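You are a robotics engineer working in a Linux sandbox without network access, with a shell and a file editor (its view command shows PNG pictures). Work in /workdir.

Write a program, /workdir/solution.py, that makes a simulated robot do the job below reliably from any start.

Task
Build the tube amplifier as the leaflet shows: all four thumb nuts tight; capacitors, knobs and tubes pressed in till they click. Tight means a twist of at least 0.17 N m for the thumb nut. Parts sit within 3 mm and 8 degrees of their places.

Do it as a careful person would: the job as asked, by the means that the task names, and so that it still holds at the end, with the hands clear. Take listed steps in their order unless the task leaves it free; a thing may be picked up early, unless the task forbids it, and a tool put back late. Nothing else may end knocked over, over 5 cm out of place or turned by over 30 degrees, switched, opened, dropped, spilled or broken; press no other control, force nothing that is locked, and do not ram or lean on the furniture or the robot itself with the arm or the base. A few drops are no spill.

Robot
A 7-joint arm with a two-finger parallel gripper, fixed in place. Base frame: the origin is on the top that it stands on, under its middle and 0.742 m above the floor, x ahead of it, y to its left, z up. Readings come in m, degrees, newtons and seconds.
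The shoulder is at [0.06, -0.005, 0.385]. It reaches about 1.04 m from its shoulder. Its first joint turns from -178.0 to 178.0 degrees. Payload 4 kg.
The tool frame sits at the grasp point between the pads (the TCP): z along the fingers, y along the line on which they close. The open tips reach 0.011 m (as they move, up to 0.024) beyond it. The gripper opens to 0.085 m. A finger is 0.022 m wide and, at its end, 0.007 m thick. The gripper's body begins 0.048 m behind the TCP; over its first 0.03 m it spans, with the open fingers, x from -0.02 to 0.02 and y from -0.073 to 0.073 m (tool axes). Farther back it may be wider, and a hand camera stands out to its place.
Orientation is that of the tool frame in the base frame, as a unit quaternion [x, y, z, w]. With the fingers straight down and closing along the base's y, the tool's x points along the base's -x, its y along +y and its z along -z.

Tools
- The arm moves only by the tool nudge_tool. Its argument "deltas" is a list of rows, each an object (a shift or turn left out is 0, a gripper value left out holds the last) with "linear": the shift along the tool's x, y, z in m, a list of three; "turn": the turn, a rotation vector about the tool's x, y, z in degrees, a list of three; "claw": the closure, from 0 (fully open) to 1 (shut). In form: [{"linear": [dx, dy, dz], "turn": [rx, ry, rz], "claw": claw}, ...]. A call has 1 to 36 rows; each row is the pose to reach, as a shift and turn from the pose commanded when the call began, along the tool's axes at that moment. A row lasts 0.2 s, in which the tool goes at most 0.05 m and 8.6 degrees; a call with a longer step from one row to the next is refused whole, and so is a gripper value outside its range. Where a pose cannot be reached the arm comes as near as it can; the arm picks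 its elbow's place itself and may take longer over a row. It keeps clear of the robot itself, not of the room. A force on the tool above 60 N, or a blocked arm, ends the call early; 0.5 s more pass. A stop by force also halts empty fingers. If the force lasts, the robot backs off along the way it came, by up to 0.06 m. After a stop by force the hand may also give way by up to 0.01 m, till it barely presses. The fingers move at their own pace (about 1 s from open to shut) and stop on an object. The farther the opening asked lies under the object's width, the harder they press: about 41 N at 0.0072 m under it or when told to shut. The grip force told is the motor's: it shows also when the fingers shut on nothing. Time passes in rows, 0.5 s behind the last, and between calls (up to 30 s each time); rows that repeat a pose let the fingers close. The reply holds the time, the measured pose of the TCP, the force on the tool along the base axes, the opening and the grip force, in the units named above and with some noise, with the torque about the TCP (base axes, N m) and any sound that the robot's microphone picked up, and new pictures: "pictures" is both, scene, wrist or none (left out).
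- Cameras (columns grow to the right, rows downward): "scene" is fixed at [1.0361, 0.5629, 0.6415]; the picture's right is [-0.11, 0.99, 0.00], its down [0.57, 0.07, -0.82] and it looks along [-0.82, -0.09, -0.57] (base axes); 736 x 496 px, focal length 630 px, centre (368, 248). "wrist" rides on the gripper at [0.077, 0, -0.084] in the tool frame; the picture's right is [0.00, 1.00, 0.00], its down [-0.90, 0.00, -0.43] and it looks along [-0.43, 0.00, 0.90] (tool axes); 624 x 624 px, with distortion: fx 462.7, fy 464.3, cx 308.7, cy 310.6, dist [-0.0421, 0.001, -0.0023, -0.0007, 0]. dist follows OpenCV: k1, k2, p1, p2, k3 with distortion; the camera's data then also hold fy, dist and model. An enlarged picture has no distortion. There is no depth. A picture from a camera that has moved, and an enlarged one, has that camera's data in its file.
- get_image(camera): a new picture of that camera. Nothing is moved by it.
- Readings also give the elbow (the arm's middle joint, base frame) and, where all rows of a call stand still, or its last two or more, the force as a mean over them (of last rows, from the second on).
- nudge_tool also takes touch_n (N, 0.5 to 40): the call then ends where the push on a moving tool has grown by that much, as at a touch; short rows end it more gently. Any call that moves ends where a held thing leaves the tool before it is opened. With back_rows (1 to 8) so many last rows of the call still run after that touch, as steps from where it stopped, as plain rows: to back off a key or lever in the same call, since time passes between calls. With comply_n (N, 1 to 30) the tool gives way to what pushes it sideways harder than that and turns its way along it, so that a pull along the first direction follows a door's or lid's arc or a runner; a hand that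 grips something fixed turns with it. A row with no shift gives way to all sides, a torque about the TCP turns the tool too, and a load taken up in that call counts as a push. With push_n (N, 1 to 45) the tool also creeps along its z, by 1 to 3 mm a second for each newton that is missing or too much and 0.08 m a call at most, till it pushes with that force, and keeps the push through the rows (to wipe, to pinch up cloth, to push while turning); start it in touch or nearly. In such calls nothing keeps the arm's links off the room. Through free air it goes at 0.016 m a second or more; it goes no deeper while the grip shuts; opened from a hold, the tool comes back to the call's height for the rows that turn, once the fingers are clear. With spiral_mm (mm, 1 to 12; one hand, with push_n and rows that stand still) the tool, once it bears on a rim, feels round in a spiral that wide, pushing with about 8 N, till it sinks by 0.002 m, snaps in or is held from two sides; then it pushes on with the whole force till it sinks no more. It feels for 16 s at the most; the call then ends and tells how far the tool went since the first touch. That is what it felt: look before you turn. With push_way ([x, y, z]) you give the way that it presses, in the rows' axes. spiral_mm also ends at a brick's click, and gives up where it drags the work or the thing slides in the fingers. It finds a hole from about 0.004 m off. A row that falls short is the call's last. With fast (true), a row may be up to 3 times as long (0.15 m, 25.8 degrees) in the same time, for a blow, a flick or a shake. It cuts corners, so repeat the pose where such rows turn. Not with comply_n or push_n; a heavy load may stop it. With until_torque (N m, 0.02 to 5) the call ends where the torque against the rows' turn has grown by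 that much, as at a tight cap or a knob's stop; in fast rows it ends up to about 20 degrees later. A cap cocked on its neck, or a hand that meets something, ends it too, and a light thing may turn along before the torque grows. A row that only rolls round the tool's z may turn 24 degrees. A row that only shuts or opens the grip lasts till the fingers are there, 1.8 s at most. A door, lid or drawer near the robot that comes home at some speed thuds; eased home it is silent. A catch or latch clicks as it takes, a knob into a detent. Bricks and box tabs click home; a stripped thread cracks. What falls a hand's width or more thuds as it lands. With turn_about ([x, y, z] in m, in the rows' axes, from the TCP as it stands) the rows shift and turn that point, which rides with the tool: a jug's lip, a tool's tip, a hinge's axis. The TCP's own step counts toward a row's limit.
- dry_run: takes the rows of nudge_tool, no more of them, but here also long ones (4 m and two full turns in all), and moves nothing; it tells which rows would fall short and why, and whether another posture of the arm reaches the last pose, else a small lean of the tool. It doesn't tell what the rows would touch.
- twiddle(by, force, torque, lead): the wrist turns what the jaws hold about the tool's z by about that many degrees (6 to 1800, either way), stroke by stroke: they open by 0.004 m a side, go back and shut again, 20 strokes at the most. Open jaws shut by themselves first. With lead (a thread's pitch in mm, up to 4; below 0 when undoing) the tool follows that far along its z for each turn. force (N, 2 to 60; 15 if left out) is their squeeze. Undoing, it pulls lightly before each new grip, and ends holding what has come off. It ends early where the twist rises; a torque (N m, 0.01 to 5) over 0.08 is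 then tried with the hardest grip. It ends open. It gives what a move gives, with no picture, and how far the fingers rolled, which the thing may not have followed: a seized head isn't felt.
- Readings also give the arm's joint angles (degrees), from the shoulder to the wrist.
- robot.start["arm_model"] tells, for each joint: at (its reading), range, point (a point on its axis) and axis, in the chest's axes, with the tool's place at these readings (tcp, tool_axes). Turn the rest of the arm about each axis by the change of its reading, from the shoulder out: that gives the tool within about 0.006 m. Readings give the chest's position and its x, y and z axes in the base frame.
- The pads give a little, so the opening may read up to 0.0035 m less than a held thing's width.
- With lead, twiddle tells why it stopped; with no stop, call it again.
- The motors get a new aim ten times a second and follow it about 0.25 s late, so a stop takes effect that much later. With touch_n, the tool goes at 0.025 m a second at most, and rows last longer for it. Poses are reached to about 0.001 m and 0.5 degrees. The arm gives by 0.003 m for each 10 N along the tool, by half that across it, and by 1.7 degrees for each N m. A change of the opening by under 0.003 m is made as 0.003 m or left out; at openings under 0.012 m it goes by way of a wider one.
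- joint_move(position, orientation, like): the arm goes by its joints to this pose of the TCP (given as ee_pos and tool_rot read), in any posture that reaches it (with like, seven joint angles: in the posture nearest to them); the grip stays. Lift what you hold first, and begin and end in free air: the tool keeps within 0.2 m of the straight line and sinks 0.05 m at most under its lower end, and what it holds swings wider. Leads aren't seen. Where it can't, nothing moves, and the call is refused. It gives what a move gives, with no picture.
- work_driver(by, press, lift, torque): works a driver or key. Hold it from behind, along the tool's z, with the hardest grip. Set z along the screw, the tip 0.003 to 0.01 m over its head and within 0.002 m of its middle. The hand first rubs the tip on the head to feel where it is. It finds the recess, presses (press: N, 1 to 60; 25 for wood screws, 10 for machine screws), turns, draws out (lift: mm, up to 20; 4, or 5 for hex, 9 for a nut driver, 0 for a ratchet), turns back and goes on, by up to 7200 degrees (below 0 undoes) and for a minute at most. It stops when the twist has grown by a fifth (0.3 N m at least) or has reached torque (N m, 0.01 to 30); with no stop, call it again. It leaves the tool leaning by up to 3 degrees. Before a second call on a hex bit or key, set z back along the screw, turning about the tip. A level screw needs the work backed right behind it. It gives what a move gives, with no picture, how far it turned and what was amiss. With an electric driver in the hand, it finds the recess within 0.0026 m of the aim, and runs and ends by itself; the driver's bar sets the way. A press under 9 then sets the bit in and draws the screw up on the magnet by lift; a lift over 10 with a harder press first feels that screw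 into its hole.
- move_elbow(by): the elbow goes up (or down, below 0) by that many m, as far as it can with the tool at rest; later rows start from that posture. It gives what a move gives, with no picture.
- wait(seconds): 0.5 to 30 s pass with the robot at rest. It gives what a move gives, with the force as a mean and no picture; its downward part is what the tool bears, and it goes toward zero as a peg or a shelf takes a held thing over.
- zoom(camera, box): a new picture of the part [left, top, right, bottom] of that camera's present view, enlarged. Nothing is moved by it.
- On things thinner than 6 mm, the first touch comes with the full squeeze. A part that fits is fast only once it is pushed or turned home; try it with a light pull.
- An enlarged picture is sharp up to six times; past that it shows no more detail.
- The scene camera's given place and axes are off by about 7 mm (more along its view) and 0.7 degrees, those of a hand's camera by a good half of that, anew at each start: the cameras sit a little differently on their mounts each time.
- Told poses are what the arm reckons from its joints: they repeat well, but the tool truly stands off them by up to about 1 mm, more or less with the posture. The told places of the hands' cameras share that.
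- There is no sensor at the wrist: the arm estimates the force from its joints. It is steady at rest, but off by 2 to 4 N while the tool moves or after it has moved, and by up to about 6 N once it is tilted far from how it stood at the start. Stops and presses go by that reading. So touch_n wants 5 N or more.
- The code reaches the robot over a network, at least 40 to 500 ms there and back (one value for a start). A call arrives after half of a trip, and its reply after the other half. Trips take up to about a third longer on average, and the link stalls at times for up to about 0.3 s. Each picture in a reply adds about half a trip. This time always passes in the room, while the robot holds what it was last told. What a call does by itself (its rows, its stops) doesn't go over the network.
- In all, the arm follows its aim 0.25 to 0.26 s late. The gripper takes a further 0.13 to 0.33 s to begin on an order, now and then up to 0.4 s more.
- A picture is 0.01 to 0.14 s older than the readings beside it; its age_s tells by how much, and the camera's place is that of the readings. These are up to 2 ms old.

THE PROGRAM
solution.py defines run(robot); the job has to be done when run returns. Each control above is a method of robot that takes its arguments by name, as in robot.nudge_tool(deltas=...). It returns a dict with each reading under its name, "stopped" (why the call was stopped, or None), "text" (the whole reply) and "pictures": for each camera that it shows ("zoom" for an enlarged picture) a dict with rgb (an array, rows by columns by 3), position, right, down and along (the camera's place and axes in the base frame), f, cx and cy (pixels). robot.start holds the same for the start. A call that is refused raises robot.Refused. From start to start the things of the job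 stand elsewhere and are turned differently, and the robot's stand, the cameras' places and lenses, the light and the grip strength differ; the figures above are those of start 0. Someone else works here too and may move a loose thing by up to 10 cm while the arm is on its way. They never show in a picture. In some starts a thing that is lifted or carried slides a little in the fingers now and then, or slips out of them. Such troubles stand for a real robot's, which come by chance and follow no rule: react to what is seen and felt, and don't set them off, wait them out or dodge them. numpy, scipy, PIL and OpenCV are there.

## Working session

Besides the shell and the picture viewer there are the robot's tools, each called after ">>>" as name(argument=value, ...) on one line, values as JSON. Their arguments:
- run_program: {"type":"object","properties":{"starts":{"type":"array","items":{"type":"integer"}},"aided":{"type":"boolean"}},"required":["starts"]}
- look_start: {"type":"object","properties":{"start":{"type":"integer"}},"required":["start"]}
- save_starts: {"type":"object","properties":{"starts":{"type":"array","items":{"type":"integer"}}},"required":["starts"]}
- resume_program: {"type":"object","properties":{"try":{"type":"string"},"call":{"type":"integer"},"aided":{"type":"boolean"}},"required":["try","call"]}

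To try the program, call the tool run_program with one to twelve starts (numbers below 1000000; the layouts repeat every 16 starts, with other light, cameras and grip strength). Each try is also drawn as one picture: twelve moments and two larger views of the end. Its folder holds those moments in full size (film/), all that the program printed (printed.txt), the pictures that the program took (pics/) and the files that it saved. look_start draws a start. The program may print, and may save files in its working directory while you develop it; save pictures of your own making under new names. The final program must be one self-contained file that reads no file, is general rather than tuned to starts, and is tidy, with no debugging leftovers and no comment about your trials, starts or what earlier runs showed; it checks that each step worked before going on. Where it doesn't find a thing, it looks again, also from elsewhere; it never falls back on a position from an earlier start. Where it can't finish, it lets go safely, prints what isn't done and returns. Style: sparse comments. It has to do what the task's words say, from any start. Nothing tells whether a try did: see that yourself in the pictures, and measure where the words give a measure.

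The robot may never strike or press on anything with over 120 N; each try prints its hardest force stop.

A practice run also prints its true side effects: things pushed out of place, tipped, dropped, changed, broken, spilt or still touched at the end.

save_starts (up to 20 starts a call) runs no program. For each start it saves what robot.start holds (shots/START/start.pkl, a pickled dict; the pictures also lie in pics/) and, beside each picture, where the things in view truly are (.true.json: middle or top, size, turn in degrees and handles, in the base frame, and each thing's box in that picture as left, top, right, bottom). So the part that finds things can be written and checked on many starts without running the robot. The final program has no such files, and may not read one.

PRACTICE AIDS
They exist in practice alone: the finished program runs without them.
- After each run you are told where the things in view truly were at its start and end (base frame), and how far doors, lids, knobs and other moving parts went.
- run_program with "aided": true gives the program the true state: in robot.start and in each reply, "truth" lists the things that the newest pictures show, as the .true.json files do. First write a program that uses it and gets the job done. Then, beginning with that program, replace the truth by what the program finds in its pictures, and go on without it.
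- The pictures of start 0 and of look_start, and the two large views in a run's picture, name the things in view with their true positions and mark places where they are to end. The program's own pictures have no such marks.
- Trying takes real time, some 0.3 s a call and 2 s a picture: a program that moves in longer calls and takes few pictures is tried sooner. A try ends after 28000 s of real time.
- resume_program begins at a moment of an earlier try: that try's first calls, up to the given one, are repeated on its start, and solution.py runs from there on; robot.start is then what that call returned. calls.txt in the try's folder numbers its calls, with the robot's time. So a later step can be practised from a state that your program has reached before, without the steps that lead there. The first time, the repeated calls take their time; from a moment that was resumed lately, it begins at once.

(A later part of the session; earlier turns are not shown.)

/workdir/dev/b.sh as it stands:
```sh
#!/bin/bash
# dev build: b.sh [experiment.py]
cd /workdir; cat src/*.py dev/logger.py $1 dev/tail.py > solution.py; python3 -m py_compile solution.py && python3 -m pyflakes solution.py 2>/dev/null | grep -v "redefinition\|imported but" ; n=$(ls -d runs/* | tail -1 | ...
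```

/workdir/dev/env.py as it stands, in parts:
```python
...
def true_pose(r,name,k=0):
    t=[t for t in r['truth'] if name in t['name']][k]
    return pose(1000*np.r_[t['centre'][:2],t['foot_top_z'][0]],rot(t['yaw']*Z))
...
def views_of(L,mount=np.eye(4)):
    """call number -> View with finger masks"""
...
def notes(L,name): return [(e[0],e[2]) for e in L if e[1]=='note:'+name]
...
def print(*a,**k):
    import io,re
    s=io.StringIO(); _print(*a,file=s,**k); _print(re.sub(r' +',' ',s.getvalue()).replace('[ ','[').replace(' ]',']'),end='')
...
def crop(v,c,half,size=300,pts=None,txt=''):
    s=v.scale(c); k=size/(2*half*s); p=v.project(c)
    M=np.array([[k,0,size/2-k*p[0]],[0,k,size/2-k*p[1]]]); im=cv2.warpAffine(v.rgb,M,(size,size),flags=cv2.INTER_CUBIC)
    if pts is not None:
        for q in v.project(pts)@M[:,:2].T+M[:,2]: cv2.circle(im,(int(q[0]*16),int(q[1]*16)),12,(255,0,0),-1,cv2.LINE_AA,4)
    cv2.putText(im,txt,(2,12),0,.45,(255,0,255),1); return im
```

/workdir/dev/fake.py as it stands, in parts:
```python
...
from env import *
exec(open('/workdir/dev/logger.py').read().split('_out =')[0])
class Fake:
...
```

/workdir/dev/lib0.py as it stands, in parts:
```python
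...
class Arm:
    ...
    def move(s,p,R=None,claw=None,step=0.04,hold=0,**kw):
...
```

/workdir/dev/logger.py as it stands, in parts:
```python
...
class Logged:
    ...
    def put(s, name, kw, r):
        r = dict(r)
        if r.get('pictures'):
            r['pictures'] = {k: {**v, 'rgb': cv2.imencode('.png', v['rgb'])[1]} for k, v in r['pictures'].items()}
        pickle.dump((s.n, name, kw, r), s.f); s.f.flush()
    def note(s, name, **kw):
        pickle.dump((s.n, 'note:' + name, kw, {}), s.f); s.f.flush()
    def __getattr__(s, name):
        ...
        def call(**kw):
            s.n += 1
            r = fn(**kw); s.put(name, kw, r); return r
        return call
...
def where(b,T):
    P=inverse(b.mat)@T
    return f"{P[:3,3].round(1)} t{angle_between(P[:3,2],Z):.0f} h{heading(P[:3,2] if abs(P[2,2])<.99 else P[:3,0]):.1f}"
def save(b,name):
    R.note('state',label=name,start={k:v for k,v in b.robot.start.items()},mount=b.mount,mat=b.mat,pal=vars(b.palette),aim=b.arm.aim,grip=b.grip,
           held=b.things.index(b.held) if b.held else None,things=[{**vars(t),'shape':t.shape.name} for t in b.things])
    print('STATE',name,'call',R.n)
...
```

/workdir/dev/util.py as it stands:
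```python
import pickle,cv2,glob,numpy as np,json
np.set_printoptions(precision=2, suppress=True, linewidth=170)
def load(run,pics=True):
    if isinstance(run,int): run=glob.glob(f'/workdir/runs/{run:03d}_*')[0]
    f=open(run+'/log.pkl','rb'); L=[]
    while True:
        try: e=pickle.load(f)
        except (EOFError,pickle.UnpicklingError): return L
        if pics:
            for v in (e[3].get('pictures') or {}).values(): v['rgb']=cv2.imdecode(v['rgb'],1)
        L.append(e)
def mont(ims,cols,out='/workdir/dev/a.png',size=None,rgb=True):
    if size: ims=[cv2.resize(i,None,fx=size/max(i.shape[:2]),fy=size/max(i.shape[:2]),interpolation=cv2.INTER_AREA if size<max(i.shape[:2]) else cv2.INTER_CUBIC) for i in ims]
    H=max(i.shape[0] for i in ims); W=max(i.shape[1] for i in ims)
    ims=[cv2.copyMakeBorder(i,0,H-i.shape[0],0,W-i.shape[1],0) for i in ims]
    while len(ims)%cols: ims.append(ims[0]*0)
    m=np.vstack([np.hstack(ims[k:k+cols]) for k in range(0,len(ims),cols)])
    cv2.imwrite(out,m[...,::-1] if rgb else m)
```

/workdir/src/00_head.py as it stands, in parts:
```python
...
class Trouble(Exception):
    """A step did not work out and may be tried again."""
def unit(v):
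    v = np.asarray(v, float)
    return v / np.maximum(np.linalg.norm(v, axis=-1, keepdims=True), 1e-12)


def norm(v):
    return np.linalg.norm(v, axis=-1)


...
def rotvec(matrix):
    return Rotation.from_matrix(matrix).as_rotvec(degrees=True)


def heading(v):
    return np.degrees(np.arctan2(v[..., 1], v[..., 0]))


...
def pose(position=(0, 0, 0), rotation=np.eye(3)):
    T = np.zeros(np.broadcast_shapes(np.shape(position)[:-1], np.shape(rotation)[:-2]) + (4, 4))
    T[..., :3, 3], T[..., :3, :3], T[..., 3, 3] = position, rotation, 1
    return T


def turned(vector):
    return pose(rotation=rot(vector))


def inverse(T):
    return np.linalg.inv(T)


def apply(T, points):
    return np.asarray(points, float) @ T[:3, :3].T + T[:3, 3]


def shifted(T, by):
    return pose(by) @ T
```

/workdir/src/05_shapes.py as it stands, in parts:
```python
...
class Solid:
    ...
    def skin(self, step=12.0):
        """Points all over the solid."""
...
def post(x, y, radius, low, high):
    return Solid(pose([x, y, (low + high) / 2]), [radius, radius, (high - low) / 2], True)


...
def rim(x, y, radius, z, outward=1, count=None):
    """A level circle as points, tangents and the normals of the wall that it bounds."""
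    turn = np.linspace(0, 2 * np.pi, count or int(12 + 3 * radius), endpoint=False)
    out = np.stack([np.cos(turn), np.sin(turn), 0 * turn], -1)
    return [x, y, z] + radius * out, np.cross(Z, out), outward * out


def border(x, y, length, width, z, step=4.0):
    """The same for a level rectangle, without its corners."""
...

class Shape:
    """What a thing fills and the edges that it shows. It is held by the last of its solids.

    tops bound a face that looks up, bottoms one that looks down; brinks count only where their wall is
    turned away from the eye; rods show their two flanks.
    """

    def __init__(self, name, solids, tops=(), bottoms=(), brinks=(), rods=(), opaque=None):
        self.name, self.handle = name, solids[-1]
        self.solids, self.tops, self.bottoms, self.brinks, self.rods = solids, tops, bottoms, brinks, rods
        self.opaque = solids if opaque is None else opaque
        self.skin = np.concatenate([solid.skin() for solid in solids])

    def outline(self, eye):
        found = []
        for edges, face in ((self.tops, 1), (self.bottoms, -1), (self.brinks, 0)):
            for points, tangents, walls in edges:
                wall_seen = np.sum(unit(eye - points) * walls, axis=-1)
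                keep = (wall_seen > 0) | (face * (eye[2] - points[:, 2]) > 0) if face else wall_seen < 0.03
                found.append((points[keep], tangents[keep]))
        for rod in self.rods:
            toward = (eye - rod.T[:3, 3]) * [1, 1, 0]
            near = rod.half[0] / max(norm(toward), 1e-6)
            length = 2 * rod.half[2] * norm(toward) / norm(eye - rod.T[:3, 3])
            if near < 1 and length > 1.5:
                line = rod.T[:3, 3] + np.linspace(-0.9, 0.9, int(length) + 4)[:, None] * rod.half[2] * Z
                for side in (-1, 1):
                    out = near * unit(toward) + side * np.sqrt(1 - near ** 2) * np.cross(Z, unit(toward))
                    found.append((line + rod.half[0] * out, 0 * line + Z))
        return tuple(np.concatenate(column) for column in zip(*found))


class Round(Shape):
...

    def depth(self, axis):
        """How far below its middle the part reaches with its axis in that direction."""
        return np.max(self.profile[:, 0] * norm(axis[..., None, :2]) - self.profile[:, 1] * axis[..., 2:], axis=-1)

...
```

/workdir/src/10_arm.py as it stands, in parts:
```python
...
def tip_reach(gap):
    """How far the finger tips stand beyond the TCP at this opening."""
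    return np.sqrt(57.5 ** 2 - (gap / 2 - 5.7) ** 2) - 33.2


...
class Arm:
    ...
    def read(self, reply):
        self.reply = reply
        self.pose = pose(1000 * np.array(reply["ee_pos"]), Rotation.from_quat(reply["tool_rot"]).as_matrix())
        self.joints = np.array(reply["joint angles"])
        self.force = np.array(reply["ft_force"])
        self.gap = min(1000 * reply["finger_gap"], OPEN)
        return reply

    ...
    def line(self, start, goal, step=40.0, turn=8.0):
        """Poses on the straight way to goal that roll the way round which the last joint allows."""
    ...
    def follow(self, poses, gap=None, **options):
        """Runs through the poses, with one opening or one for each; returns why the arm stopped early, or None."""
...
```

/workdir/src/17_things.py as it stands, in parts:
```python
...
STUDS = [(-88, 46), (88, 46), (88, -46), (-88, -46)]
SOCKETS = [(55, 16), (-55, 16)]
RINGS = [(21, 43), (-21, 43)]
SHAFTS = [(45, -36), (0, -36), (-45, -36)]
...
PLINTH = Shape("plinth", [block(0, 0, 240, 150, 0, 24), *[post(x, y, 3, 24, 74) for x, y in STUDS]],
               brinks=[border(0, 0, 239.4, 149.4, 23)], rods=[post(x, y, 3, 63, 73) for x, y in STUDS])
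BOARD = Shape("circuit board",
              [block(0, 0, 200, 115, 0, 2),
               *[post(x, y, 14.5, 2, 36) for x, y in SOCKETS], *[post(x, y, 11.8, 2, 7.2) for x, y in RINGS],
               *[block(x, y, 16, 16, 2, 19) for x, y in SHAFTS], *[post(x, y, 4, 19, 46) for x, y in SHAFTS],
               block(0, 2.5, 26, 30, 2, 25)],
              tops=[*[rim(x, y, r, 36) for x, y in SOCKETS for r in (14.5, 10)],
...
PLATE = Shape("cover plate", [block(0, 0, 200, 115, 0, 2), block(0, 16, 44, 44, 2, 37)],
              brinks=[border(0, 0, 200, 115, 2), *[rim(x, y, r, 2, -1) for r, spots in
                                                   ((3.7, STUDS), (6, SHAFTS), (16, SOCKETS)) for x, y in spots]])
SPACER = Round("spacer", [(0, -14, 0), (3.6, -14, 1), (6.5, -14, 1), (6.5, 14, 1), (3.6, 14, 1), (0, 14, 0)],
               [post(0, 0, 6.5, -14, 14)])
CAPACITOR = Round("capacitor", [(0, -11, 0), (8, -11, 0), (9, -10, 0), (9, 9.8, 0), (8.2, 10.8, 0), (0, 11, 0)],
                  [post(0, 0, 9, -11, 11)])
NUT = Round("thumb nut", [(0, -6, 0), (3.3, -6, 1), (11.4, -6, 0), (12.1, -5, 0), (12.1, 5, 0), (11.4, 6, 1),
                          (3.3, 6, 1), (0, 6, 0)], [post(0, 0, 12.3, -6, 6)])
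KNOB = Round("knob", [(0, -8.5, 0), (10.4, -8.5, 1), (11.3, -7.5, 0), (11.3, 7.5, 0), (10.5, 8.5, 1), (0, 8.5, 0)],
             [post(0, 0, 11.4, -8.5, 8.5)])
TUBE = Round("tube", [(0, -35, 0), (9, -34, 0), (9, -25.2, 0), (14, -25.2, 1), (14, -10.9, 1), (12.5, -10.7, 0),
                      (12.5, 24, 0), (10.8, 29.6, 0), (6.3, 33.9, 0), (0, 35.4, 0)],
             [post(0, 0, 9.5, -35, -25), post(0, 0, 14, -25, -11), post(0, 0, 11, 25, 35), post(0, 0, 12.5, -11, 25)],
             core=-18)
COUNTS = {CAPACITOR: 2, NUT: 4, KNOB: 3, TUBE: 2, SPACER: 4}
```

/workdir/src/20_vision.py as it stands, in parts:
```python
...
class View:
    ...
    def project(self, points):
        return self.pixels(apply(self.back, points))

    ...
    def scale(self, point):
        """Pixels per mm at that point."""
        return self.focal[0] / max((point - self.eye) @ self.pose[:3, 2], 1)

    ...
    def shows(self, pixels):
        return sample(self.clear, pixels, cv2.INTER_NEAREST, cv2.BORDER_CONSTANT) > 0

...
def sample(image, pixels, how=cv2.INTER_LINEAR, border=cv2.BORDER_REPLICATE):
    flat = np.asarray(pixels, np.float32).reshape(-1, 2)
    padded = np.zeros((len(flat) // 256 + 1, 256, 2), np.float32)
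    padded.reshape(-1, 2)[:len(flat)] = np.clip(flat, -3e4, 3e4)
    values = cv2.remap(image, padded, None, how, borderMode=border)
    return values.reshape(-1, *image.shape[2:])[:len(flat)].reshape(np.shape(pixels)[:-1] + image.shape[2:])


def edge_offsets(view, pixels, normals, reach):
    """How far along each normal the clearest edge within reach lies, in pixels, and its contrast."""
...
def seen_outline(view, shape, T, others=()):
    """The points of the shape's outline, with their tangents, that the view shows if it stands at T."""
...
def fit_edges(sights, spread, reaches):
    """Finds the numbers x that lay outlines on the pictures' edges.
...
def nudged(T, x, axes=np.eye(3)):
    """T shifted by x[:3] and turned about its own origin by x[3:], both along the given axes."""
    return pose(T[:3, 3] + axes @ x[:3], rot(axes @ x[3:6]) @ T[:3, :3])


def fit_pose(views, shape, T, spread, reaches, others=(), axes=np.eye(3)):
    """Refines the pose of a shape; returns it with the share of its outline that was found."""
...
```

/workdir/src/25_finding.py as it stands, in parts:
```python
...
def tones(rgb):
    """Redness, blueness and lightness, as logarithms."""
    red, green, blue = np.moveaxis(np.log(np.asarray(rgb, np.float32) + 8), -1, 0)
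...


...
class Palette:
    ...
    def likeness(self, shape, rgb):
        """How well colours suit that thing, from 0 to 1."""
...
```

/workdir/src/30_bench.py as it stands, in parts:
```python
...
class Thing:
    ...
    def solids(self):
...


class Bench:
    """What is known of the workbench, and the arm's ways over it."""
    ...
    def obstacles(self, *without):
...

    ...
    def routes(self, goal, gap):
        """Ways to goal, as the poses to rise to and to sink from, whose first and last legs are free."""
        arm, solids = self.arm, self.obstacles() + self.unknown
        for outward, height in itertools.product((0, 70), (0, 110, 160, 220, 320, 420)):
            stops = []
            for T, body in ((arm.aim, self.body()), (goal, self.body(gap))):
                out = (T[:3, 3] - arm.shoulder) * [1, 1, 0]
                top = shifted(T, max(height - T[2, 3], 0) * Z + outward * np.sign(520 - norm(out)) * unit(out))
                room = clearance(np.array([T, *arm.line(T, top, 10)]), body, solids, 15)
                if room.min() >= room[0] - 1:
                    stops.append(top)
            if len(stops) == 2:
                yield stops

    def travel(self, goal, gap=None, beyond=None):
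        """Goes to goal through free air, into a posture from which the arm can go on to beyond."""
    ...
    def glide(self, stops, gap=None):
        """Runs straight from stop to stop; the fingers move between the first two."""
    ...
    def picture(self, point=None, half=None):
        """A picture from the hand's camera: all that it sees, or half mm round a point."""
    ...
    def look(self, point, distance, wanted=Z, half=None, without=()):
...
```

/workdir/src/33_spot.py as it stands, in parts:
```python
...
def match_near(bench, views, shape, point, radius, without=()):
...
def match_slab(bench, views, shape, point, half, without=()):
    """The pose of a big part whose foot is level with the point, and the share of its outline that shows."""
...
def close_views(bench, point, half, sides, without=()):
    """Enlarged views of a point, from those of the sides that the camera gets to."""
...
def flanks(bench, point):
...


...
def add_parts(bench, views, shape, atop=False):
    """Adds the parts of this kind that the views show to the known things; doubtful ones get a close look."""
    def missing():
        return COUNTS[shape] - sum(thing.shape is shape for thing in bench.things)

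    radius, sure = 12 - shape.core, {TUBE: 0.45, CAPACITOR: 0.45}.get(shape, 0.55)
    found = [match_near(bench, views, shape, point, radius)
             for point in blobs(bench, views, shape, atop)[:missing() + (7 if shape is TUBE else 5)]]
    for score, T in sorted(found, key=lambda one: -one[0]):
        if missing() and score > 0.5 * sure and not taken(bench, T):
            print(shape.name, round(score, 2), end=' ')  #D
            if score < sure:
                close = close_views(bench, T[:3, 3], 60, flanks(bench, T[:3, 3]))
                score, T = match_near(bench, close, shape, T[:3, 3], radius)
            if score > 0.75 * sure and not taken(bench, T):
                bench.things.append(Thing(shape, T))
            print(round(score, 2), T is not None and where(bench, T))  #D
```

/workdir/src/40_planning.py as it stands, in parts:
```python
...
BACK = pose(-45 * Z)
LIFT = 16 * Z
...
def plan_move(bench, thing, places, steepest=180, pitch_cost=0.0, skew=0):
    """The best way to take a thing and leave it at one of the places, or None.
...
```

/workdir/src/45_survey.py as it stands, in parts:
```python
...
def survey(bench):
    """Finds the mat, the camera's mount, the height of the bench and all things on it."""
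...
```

View /workdir/dev/a.png

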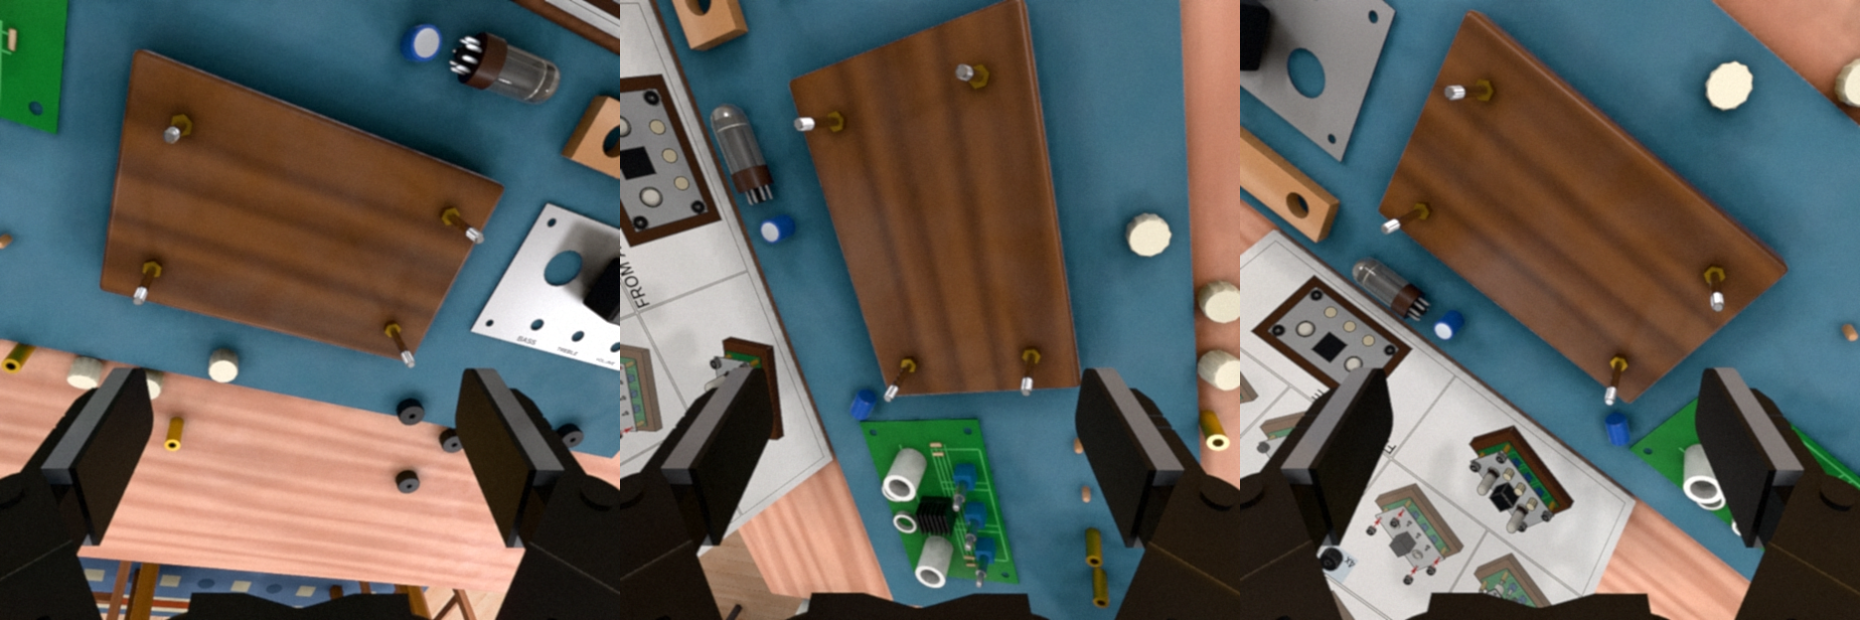

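View /workdir/dev/b.png

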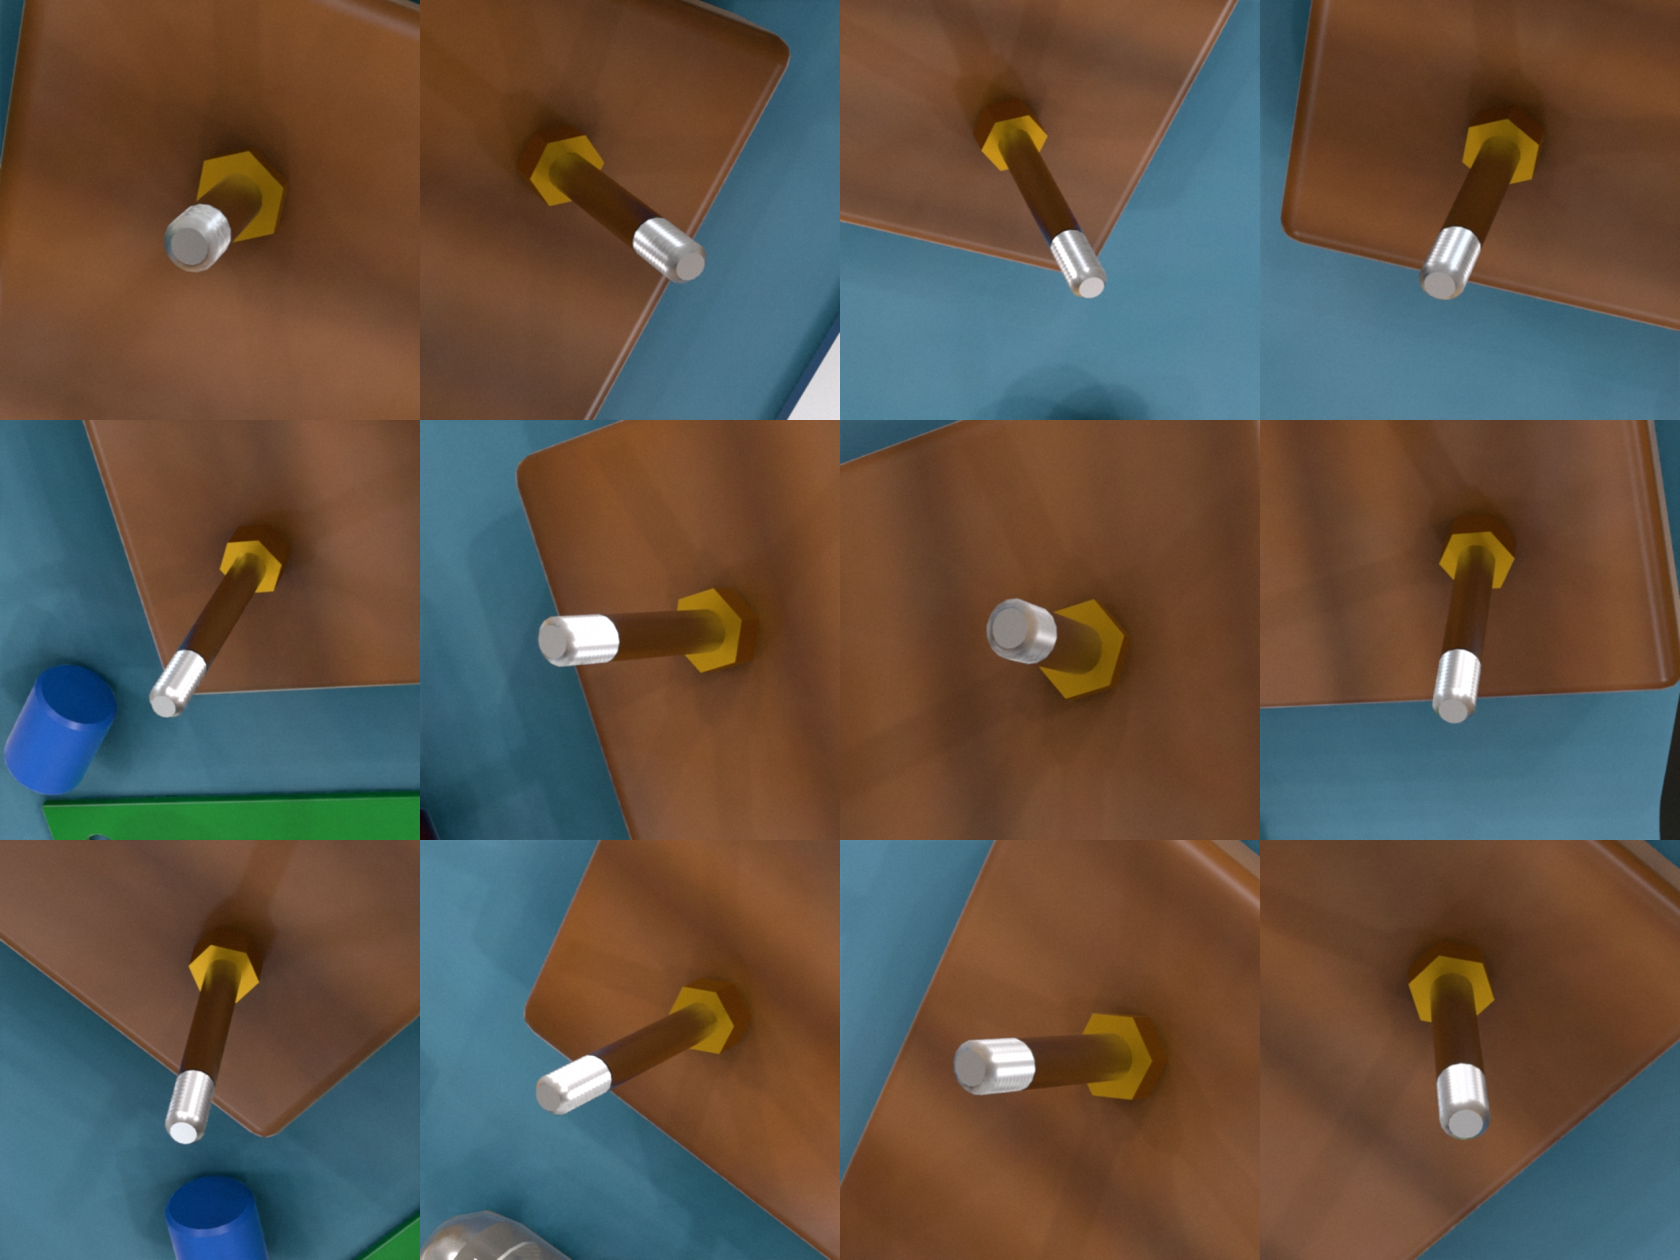

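```bash
cd /workdir; cat > dev/prof.py <<'E'
# profile fitting helper: alternate pose fits and parameter search on edge offsets
from env import *
from scipy.optimize import least_squares
def edge_pts(v,shape,T,reach,others=()):
    p,t=seen_outline(v,shape,T,others)
    if not len(p): return np.zeros((0,2)),np.zeros(0)
    px=v.project(apply(T,p)); n=unit(v.project(apply(T,p+.1*t))-px)[:,::-1]*[1,-1]
    m,c=edge_offsets(v,px,n,reach*v.scale(T[:3,3]))
    return px+m[:,None]*n,c
def fit_profile(make,p0,obs,spread,reaches=(.8,.5,.3,.3),prior=.5):
    p=np.array(p0,float); Ts=[o[1] for o in obs]
    for reach in reaches:
        S=make(p)
        Ts=[fit_pose([o[0]],S,T,spread,[reach*2,reach,reach],axes=o[2] if len(o)>2 else np.eye(3))[0] for o,T in zip(obs,Ts)]
        E=[edge_pts(o[0],S,T,reach) for o,T in zip(obs,Ts)]
        def res(p):
            S=make(p); out=[(p-p0)/prior*.05]
            for o,T,(e,c) in zip(obs,Ts,E):
                v=o[0]; P,t=S.outline(apply(inverse(T),v.eye),.15); px=v.project(apply(T,P)); n=unit(v.project(apply(T,P+.1*t))-px)[:,::-1]*[1,-1]
                k=np.argmin(norm(e[:,None]-px),1); out.append(np.abs(np.sum((e-px[k])*n[k],1))/v.scale(T[:3,3])*np.sqrt(c**2/(c**2+9)))
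            return np.concatenate(out)
        r=least_squares(res,p,loss='cauchy',f_scale=.06,diff_step=None,x_scale=.1,jac=lambda p:np.array([(res(p+.004*e)-res(p-.004*e))/.008 for e in np.eye(len(p))]).T.clip(-3,3),max_nfev=12); p=r.x
        print(p,np.median(np.abs(r.fun)).round(3))
    return p,Ts
E
cat > dev/t.py <<'E'
from prof import *
obs=[]
for run in ('014_start8','014_start14'):
    L=load('/workdir/runs/'+run); st=notes(L,'state')[-1][1]
    V=views_of(L,st['mount']); P=st['things'][0]['T']; TP=true_pose(L[0][3],'plinth')
    if TP[:3,0]@P[:3,0]<0: TP=TP@turned(180*Z)
    for k,(n,_) in enumerate(notes(L,'stud')): obs.append((V[n],TP@pose([*STUDS[k%4],74])))
class Fine(Round):
    def outline(s,eye,step=.4): return super().outline(eye,step)
make=lambda p: Fine('s',[(0,p[0],0),(p[1],p[0],1),(p[1],p[2],0),(p[3],0,1),(0,0,0)],[post(0,0,3,-12,0)])
p,Ts=fit_profile(make,[-11.5,3,-1.2,1.8],obs,[2,2,0,0,0,0])
for o,T in zip(obs,Ts): print((T-o[1])[:2,3],end=' ')
mont([crop(o[0],apply(T,-5*Z),9,300,apply(T,seen_outline(o[0],make(p),T)[0])) for o,T in zip(obs,Ts)][::2],6)
E
python3 dev/t.py
```

```text
[-11.44 3. -1.29 2.] 0.032
[-11.5 3.01 -1.39 2.] 0.025
[-11.54 3.01 -1.45 2.] 0.021
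[-11.57 3.01 -1.49 2.] 0.018
[0.7 0.01] [0.62 -0.02] [0.44 0.09] [0.69 0.18] [0.84 0.02] [0.89 -0.06] [0.93 -0.04] [0.92 0.02] [0.73 0.19] [0.84 0.12] [0.94 0.08] [0.73 0.01] [-0.06 0.75] [-0.84 1.52] [-0.63 1.98] [0. 0.] [1.04 0.38] [0.01 1.05] [0.33 1.44] [1.37 0.8] [0.9 0.02] [0.29 0.91] [0.6 1.16] [1.36 0.31] 
```

View /workdir/dev/a.png

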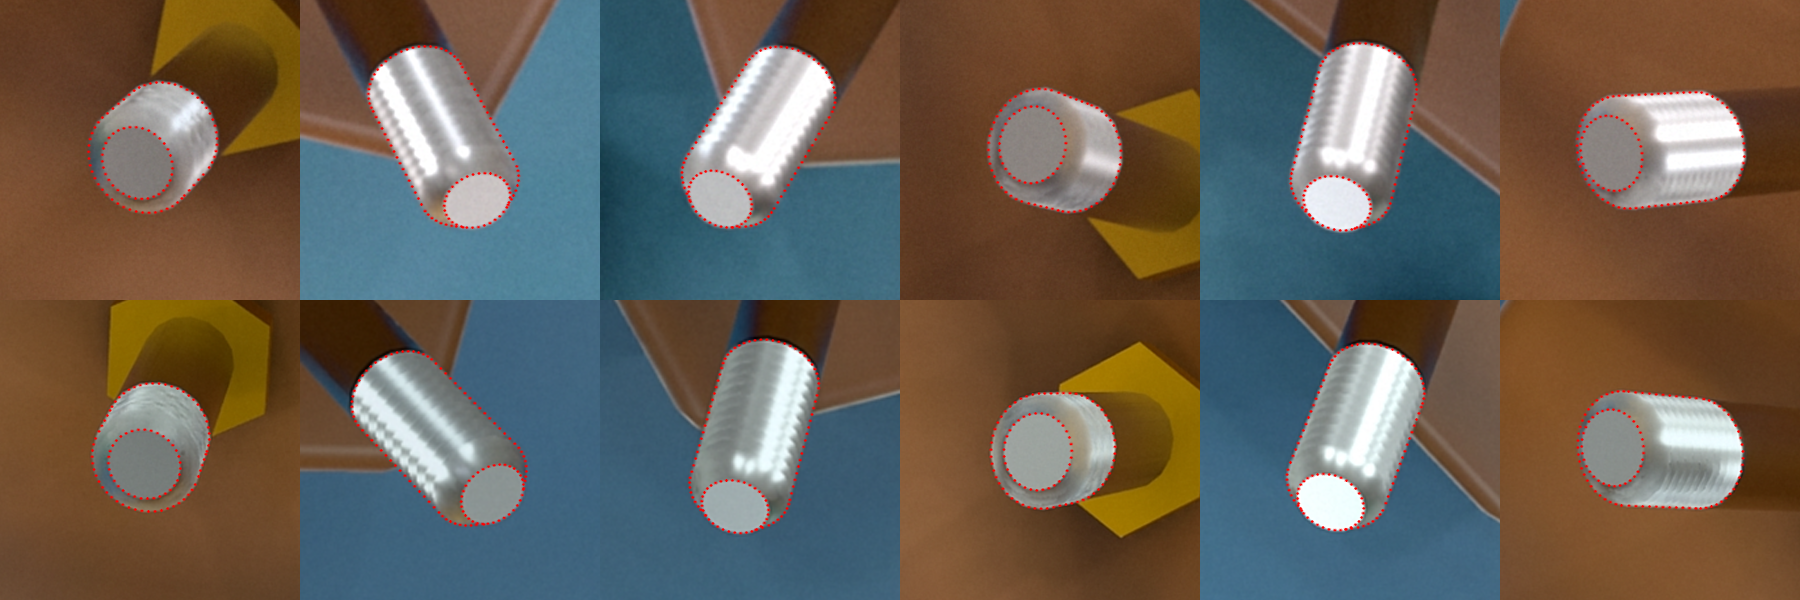

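```bash
cd /workdir
python3 - <<'E'
p='src/05_shapes.py'; s=open(p).read()
a=s.index("class Shape:"); b=s.index("    def depth(self, axis):")
s=s[:a]+'''class Shape:
    """What a thing fills and the edges that it shows. It is held by the last of its solids.

    tops bound a face that looks up; brinks count only where their wall is turned away from the eye.
    """

    def __init__(self, name, solids, tops=(), brinks=()):
        self.name, self.handle = name, solids[-1]
        self.solids, self.opaque, self.tops, self.brinks = solids, solids, tops, brinks
        self.skin = np.concatenate([solid.skin() for solid in solids])

    def outline(self, eye):
        found = [edge[:2] for edge in self.tops]
        for points, tangents, walls in self.brinks:
            keep = np.sum(unit(eye - points) * walls, axis=-1) < 0.03
            found.append((points[keep], tangents[keep]))
        return tuple(np.concatenate(column) for column in zip(*found))


class Round(Shape):
    """A turned part by its profile of (radius, z, sharp) from the foot up. Its colour shows best at z = core."""

    def __init__(self, name, profile, solids, core=0.0):
        super().__init__(name, solids)
        self.profile, self.core, self.opaque = np.array(profile, float), core, []
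        self.radius, self.half = self.profile[:, :2].max(0)

'''+s[b:]
open(p,'w').write(s)
p='src/17_things.py'; s=open(p).read()
s=s.replace(""",
               brinks=[border(0, 0, 239.4, 149.4, 23)], rods=[post(x, y, 3, 63, 73) for x, y in STUDS])""",""",
               brinks=[border(0, 0, 239.4, 149.4, 23)])""")
s=s.replace("""COUNTS = {CAPACITOR: 2, NUT: 4, KNOB: 3, TUBE: 2, SPACER: 4}
""","""COUNTS = {CAPACITOR: 2, NUT: 4, KNOB: 3, TUBE: 2, SPACER: 4}

STUD = Round("stud", [(0, -11.6, 0), (3, -11.6, 1), (3, -1.5, 0), (2, 0, 1), (0, 0, 0)], [post(0, 0, 3, -11.6, 0)])
SHAFT = Round("shaft", [(0, -11, 0), (3, -11, 0), (3, -1, 0), (2, 0, 1), (0, 0, 0)], [post(0, 0, 3, -11, 0)])
RING = Shape("ring", [post(0, 0, 11.8, -5, 0)], tops=[rim(0, 0, 11.85, 0), rim(0, 0, 9.4, 0)])
SOCKET = Shape("socket", [post(0, 0, 14.5, -4, 0)], tops=[rim(0, 0, 14.5, 0), rim(0, 0, 10, 0)])

# A part goes to each spot of the plinth, at the height home. On its way it meets a mark whose top is at the height top.
Step = collections.namedtuple("Step", "shape spots home mark top steepest")
STEPS = [Step(BOARD, [(0, 0)], 31, STUD, 74, 35),
         Step(CAPACITOR, RINGS, 44, RING, 38.2, 45),
         Step(SPACER, STUDS, 47, STUD, 74, 45),
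         Step(PLATE, [(0, 0)], 61, STUD, 74, 35),
         Step(NUT, STUDS, 69, STUD, 74, 0),
         Step(KNOB, SHAFTS, 74, SHAFT, 77, 35),
         Step(TUBE, SOCKETS, 92, SOCKET, 67, 60)]
""")
open(p,'w').write(s)
p='src/30_bench.py'; s=open(p).read()
s=s.replace("(0, 110, 160, 220, 320, 420)","(120, 170, 230, 320, 420)")
open(p,'w').write(s)
E
cat > src/50_handling.py <<'E'
# ---------------------------------------------------------------- handling

def top_evidence(view, palette, shape, T):
    """Above 0 where the end that the view shows says that T has the part the right way round."""
    facing = unit(view.eye - T[:3, 3]) @ T[:3, 2]
    middle, around = (view.project(apply(T, rim(0, 0, radius, np.sign(facing) * shape.half)[0])) for radius in (2, 6))
    if abs(facing) < 0.25 or not view.shows(around).all():
        return 0.0
    middle, around = sample(view.rgb, middle), sample(view.rgb, around)
    if shape is CAPACITOR:
        return facing * (1 - 2 * palette.likeness(shape, middle).mean())
    return facing * np.clip(1 + (tones(middle)[2].mean() - tones(around)[2].mean()) / 0.15, -2, 1)


def inspect(bench, thing):
    """Takes a close look at a loose thing; tells whether it is still there."""
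    shape, point, axis = thing.shape, thing.T[:3, 3], thing.T[:3, 2]
    if shape not in COUNTS:
        views = close_views(bench, point, None, flanks(bench, point), [thing])
        T, share = match_slab(bench, views, shape, point, 260, [thing])
        print('inspect', shape.name, round(share, 2), where(bench, T))  #D
        if share > 0.5:
            thing.T = T
        return share > 0.5
    sides = flanks(bench, point) if abs(axis[2]) > 0.7 else [Z + 0.6 * axis, Z - 0.6 * axis]
    views = close_views(bench, point, 30 + shape.half, sides, [thing])
    score, T = match_near(bench, views, shape, apply(thing.T, shape.core * Z), 12, [thing])
    print('inspect', shape.name, round(score, 2), T is not None and where(bench, T), end=' ')  #D
    if score < 0.75 * SURE[shape]:
        return False
    if shape in (CAPACITOR, KNOB):
        up = sum(top_evidence(view, bench.palette, shape, T) for view in views)
    else:
        up = 1 if shape is TUBE else T[2, 2]
    print('up', round(up, 2), off(bench, shape, T))  #D
    thing.T = T if up > 0 else T @ turned(180 * X)
    return True


def close_in(arm, goal, point, way, distances):
    """Nears goal along a way, in stages that take out the lag at a point of the tool; tells whether it touched."""
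    lag = np.zeros(3)
    for distance in distances:
        stop = shifted(goal, -distance * way)
        if arm.follow(arm.line(arm.aim, shifted(stop, lag), 5 if distance > 5 else 2, 3), touch_n=9):
            return True
        lag += 0.7 * (apply(stop, point) - apply(arm.pose, point))
    print('  lag', apply(stop, point) - apply(arm.pose, point), end=' ')  #D
    return False


def take(bench, thing, move):
    arm, shape = bench.arm, thing.shape
    bench.travel(move.take @ BACK, move.gap, move.take)
    view = bench.picture(thing.T[:3, 3], shape in COUNTS and shape.half + 20)
    T, share = fit_pose([view], shape, thing.T, [2, 2, 0, 0, 0, 1], [3, 2, 1], bench.obstacles(thing))
    print('  take', move.pitch, round(move.cost, 1), round(share, 2), (T - thing.T)[:2, 3], end=' ')  #D
    if share < 0.45:
        raise Trouble(f"the {shape.name} is not where it was")
    tool, thing.T = shifted(move.take, (T - thing.T)[:3, 3]), T
    if close_in(arm, tool, tip_reach(move.gap) * Z, tool[:3, 2], (26, 16, 4, 0)):
        raise Trouble(f"the fingers do not get round the {shape.name}")
    arm.follow([arm.aim], 0)
    print('gap', round(arm.gap, 1), arm.reply['finger_force'], arm.force)  #D
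    if abs(arm.gap + 1.5 - move.width) > 4:
        raise Trouble(f"the fingers have missed the {shape.name}")
    bench.held, bench.grip = thing, inverse(arm.pose) @ tool @ move.grip
    bench.grip[1, 3] = move.grip[1, 3]
    arm.follow(arm.line(arm.aim, shifted(arm.aim, LIFT), 4))
    check_grip(bench)


def check_grip(bench):
    """Sees how the held thing sits in the fingers; returns how far it has slid."""
    shape, old = bench.held.shape, bench.grip
    view = bench.picture((bench.arm.pose @ old)[:3, 3], shape in COUNTS and shape.half + 14)
    R.note('grip', shape=shape.name, grip=old, mount=bench.mount)  #D
    T, share = view.tool @ old, 0
    for reaches in ([3, 2, 1.5], [1, 0.6, 0.4]):
        T, share = fit_pose([view], shape, T, [2, 0.5, 1, 1, 5, 1], reaches, view.blinds, view.tool[:3, :3])
    bench.grip = inverse(view.tool) @ T
    print('  grip', round(share, 2), (bench.grip - old)[:3, 3], rotvec(bench.grip[:3, :3] @ old[:3, :3].T), off(bench, shape, T))  #D
    return norm(apply(bench.grip, shape.skin) - apply(old, shape.skin)).max()


def let_go(bench, gap):
    arm, thing = bench.arm, bench.held
    thing.T, bench.held = arm.pose @ bench.grip, None
    arm.follow([arm.aim], gap)
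    arm.follow(arm.line(arm.aim, arm.aim @ BACK, 10))


def sight_studs(bench):
    """Finds the plinth's place to a fraction of a mm by its studs; tells whether they were there."""
    plinth = bench.things[0]
    whole = bench.look(apply(plinth.T, 50 * Z), 270, without=[thing for thing in bench.things if thing.fitted])
    T, _ = fit_pose([whole], PLINTH, plinth.T, [4, 4, 0, 0, 0, 2], [5, 3, 2])
    views = [bench.picture(apply(T, [x, y, 70]), 20) for x, y in STUDS]
    for reaches in ([3, 2, 1.5], [1, 0.6]):
        tips = [pose([x, y, 74]) for x, y in STUDS]
        sights = [(view, *seen_outline(view, STUD, T @ tip), lambda x, back=view.back, tip=tip: back @ nudged(T, x) @ tip)
                  for view, tip in zip(views, tips)]
        x, share = fit_edges(sights, [3, 3, 0.5, 0, 0, 2], reaches)
        T = nudged(T, x)
    print('studs', round(share, 2), (T - plinth.T)[:3, 3], off(bench, PLINTH, T))  #D
    if share > 0.6:
        plinth.T = T
    return share > 0.6


E
sed -i 's/    radius, sure = 12 - shape.core, {TUBE: 0.45, CAPACITOR: 0.45}.get(shape, 0.55)/    radius, sure = 12 - shape.core, SURE[shape]/' src/33_spot.py
sed -i '1i SURE = {CAPACITOR: 0.45, NUT: 0.55, KNOB: 0.55, TUBE: 0.45, SPACER: 0.55}\n\n' src/33_spot.py
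python3 - <<'E'
p='/workdir/dev/logger.py'; s=open(p).read()
s=s.replace("            r = fn(**kw); s.put(name, kw, r); return r","            r = fn(**kw); s.put(name, kw, r); s.last = r; return r")
s=s.replace("def save(b,name):",'''def off(b,shape,T):
    d=[t for t in R.last.get('truth') or [] if shape.name.split()[-1] in t['name']]
    if not d: return ''
    P=[1000*np.array(t['centre'] if shape in COUNTS else [*t['centre'][:2],t['foot_top_z'][0]]) for t in d]
    k=np.argmin(norm(P-T[:3,3])); e=T[:3,3]-P[k]
    return f"ERR{e.round(1)}"+('' if shape in COUNTS else f" {(heading(T[:3,0])-d[k]['yaw']+90)%180-90:.1f}") if norm(e)<25 else 'ERR?'
def save(b,name):''')
open(p,'w').write(s)
E
cat > dev/e9.py <<'E'
def run(robot):
    b=Bench(robot); arm=b.arm
    survey(b); save(b,'survey')
    P=b.things[0]; P.fitted=True; sight_studs(b)
    th=b.things[1]; inspect(b,th); seat=P.T@pose(31*Z)
    m=plan_move(b,th,[seat],35,1/20); take(b,th,m)
    goal=seat@inverse(b.grip)
    b.travel(shifted(goal,60*Z),beyond=goal); check_grip(b); goal=seat@inverse(b.grip); b.arm.read(robot.wait(seconds=.5)); save(b,'hover')
    for dx,dz in ((-40,55),(-25,50),(0,50),(0,45)):
        b.glide([shifted(goal@pose(dx*X),dz*Z)]); b.picture(); robot.note('hov')
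    print(close_in(arm,goal,b.grip[:3,3],-Z,(50,47,45)))
    print(arm.follow(arm.line(arm.aim,shifted(arm.aim,-9*Z),.7),touch_n=8),arm.reply['text'],(arm.pose-goal)[:3,3])
    b.picture(); robot.note('hov')
    print(arm.follow(arm.line(arm.aim,shifted(arm.aim,-42*Z),1.5),touch_n=10),arm.reply['text'],(arm.pose-goal)[:3,3])
    check_grip(b); let_go(b,36); b.picture(); robot.note('hov'); print(robot.last['truth'][:3])
    sight_studs(b)
E
dev/b.sh dev/e9.py
```

```text
(no output)
```

>>> run_program(starts=[8,14], aided=true)

```text
start 8: the program ran to its end; ended at 139 s after 88 calls; force stops 0; side effects: none; picture: runs/015_start8/film.png
truly, at the start (base frame, m): amplifier plinth middle [0.452, 0.296, 0.045], turned 2.0 degrees; circuit board middle [0.19, 0.357, 0.031], turned 2.0 degrees; cover plate middle [0.721, 0.32, 0.027], turned 2.0 degrees; brass spacer middle [0.12, 0.219, 0.022], turned 2.0 degrees; brass spacer middle [0.169, 0.221, 0.022], turned 2.0 degrees; brass spacer middle [0.286, 0.133, 0.013], turned 38.0 degrees; brass spacer middle [0.415, 0.084, 0.013], turned -24.0 degrees; capacitor middle [0.313, 0.402, 0.017], turned -129.0 degrees; capacitor middle [0.478, 0.427, 0.019], turned 2.0 degrees; thumb nut middle [0.613, 0.166, 0.014], turned 86.0 degrees; thumb nut middle [0.681, 0.136, 0.005], turned -155.0 degrees; thumb nut middle [0.664, 0.069, 0.005], turned -126.0 degrees; thumb nut middle [0.792, 0.182, 0.014], turned -71.0 degrees; amplifier tube middle [0.534, 0.434, 0.022], turned -75.0 degrees; amplifier tube middle [0.786, 0.566, 0.013], turned 39.0 degrees; control knob middle [0.434, 0.17, 0.017], turned 107.0 degrees
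truly, at the end (base frame, m): amplifier plinth middle [0.452, 0.296, 0.045], turned 2.0 degrees; circuit board middle [0.453, 0.296, 0.062], turned 2.0 degrees; cover plate middle [0.721, 0.32, 0.027], turned 2.0 degrees; brass spacer middle [0.12, 0.219, 0.022], turned 2.0 degrees; brass spacer middle [0.169, 0.221, 0.022], turned 2.0 degrees; brass spacer middle [0.286, 0.133, 0.013], turned 38.0 degrees; brass spacer middle [0.415, 0.084, 0.013], turned -24.0 degrees; capacitor middle [0.313, 0.402, 0.017], turned -129.0 degrees; capacitor middle [0.478, 0.427, 0.019], turned 2.0 degrees; thumb nut middle [0.613, 0.166, 0.014], turned 86.0 degrees; thumb nut middle [0.681, 0.136, 0.005], turned -155.0 degrees; thumb nut middle [0.664, 0.069, 0.005], turned -126.0 degrees; thumb nut middle [0.792, 0.182, 0.014], turned -71.0 degrees; amplifier tube middle [0.534, 0.434, 0.022], turned -75.0 degrees; amplifier tube middle [0.786, 0.566, 0.013], turned 39.0 degrees; control knob middle [0.434, 0.17, 0.017], turned 107.0 degrees

start 14: the program ran to its end; ended at 175 s after 84 calls; force stops 0; side effects: none; picture: runs/015_start14/film.png
truly, at the start (base frame, m): amplifier plinth middle [0.366, 0.422, 0.043], turned -167.0 degrees; circuit board middle [0.077, 0.424, 0.029], turned 12.0 degrees; cover plate middle [0.607, 0.482, 0.025], turned 12.0 degrees; brass spacer middle [0.033, 0.276, 0.02], turned 12.0 degrees; brass spacer middle [0.082, 0.286, 0.02], turned 12.0 degrees; brass spacer middle [0.376, 0.249, 0.011], turned 31.0 degrees; brass spacer middle [0.334, 0.215, 0.011], turned -10.0 degrees; capacitor middle [0.315, 0.53, 0.015], turned 109.0 degrees; capacitor middle [0.348, 0.544, 0.017], turned 12.0 degrees;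 thumb nut middle [0.572, 0.301, 0.009], turned -100.0 degrees; thumb nut middle [0.591, 0.372, 0.012], turned 12.0 degrees; thumb nut middle [0.682, 0.323, 0.009], turned -122.0 degrees; thumb nut middle [0.621, 0.297, 0.003], turned 94.0 degrees; amplifier tube middle [0.403, 0.566, 0.019], turned -112.0 degrees; amplifier tube middle [0.558, 0.625, 0.019], turned -171.0 degrees; control knob middle [0.441, 0.226, 0.006], turned 140.0 degrees
truly, at the end (base frame, m): amplifier plinth middle [0.366, 0.422, 0.043], turned -167.0 degrees; circuit board middle [0.367, 0.422, 0.06], turned 13.0 degrees; cover plate middle [0.607, 0.482, 0.025], turned 12.0 degrees; brass spacer middle [0.033, 0.276, 0.02], turned 12.0 degrees; brass spacer middle [0.082, 0.286, 0.02], turned 12.0 degrees; brass spacer middle [0.376, 0.249, 0.011], turned 31.0 degrees; brass spacer middle [0.334, 0.215, 0.011], turned -10.0 degrees; capacitor middle [0.314, 0.529, 0.015], turned -162.0 degrees; capacitor middle [0.348, 0.544, 0.017], turned 12.0 degrees; thumb nut middle [0.572, 0.301, 0.009], turned -100.0 degrees; thumb nut middle [0.591, 0.372, 0.012], turned 12.0 degrees; thumb nut middle [0.682, 0.323, 0.009], turned -122.0 degrees; thumb nut middle [0.621, 0.297, 0.003], turned 94.0 degrees; amplifier tube middle [0.405, 0.566, 0.019], turned -34.0 degrees; amplifier tube middle [0.558, 0.623, 0.019], turned -94.0 degrees; control knob middle [0.441, 0.226, 0.006], turned 140.0 degrees
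```

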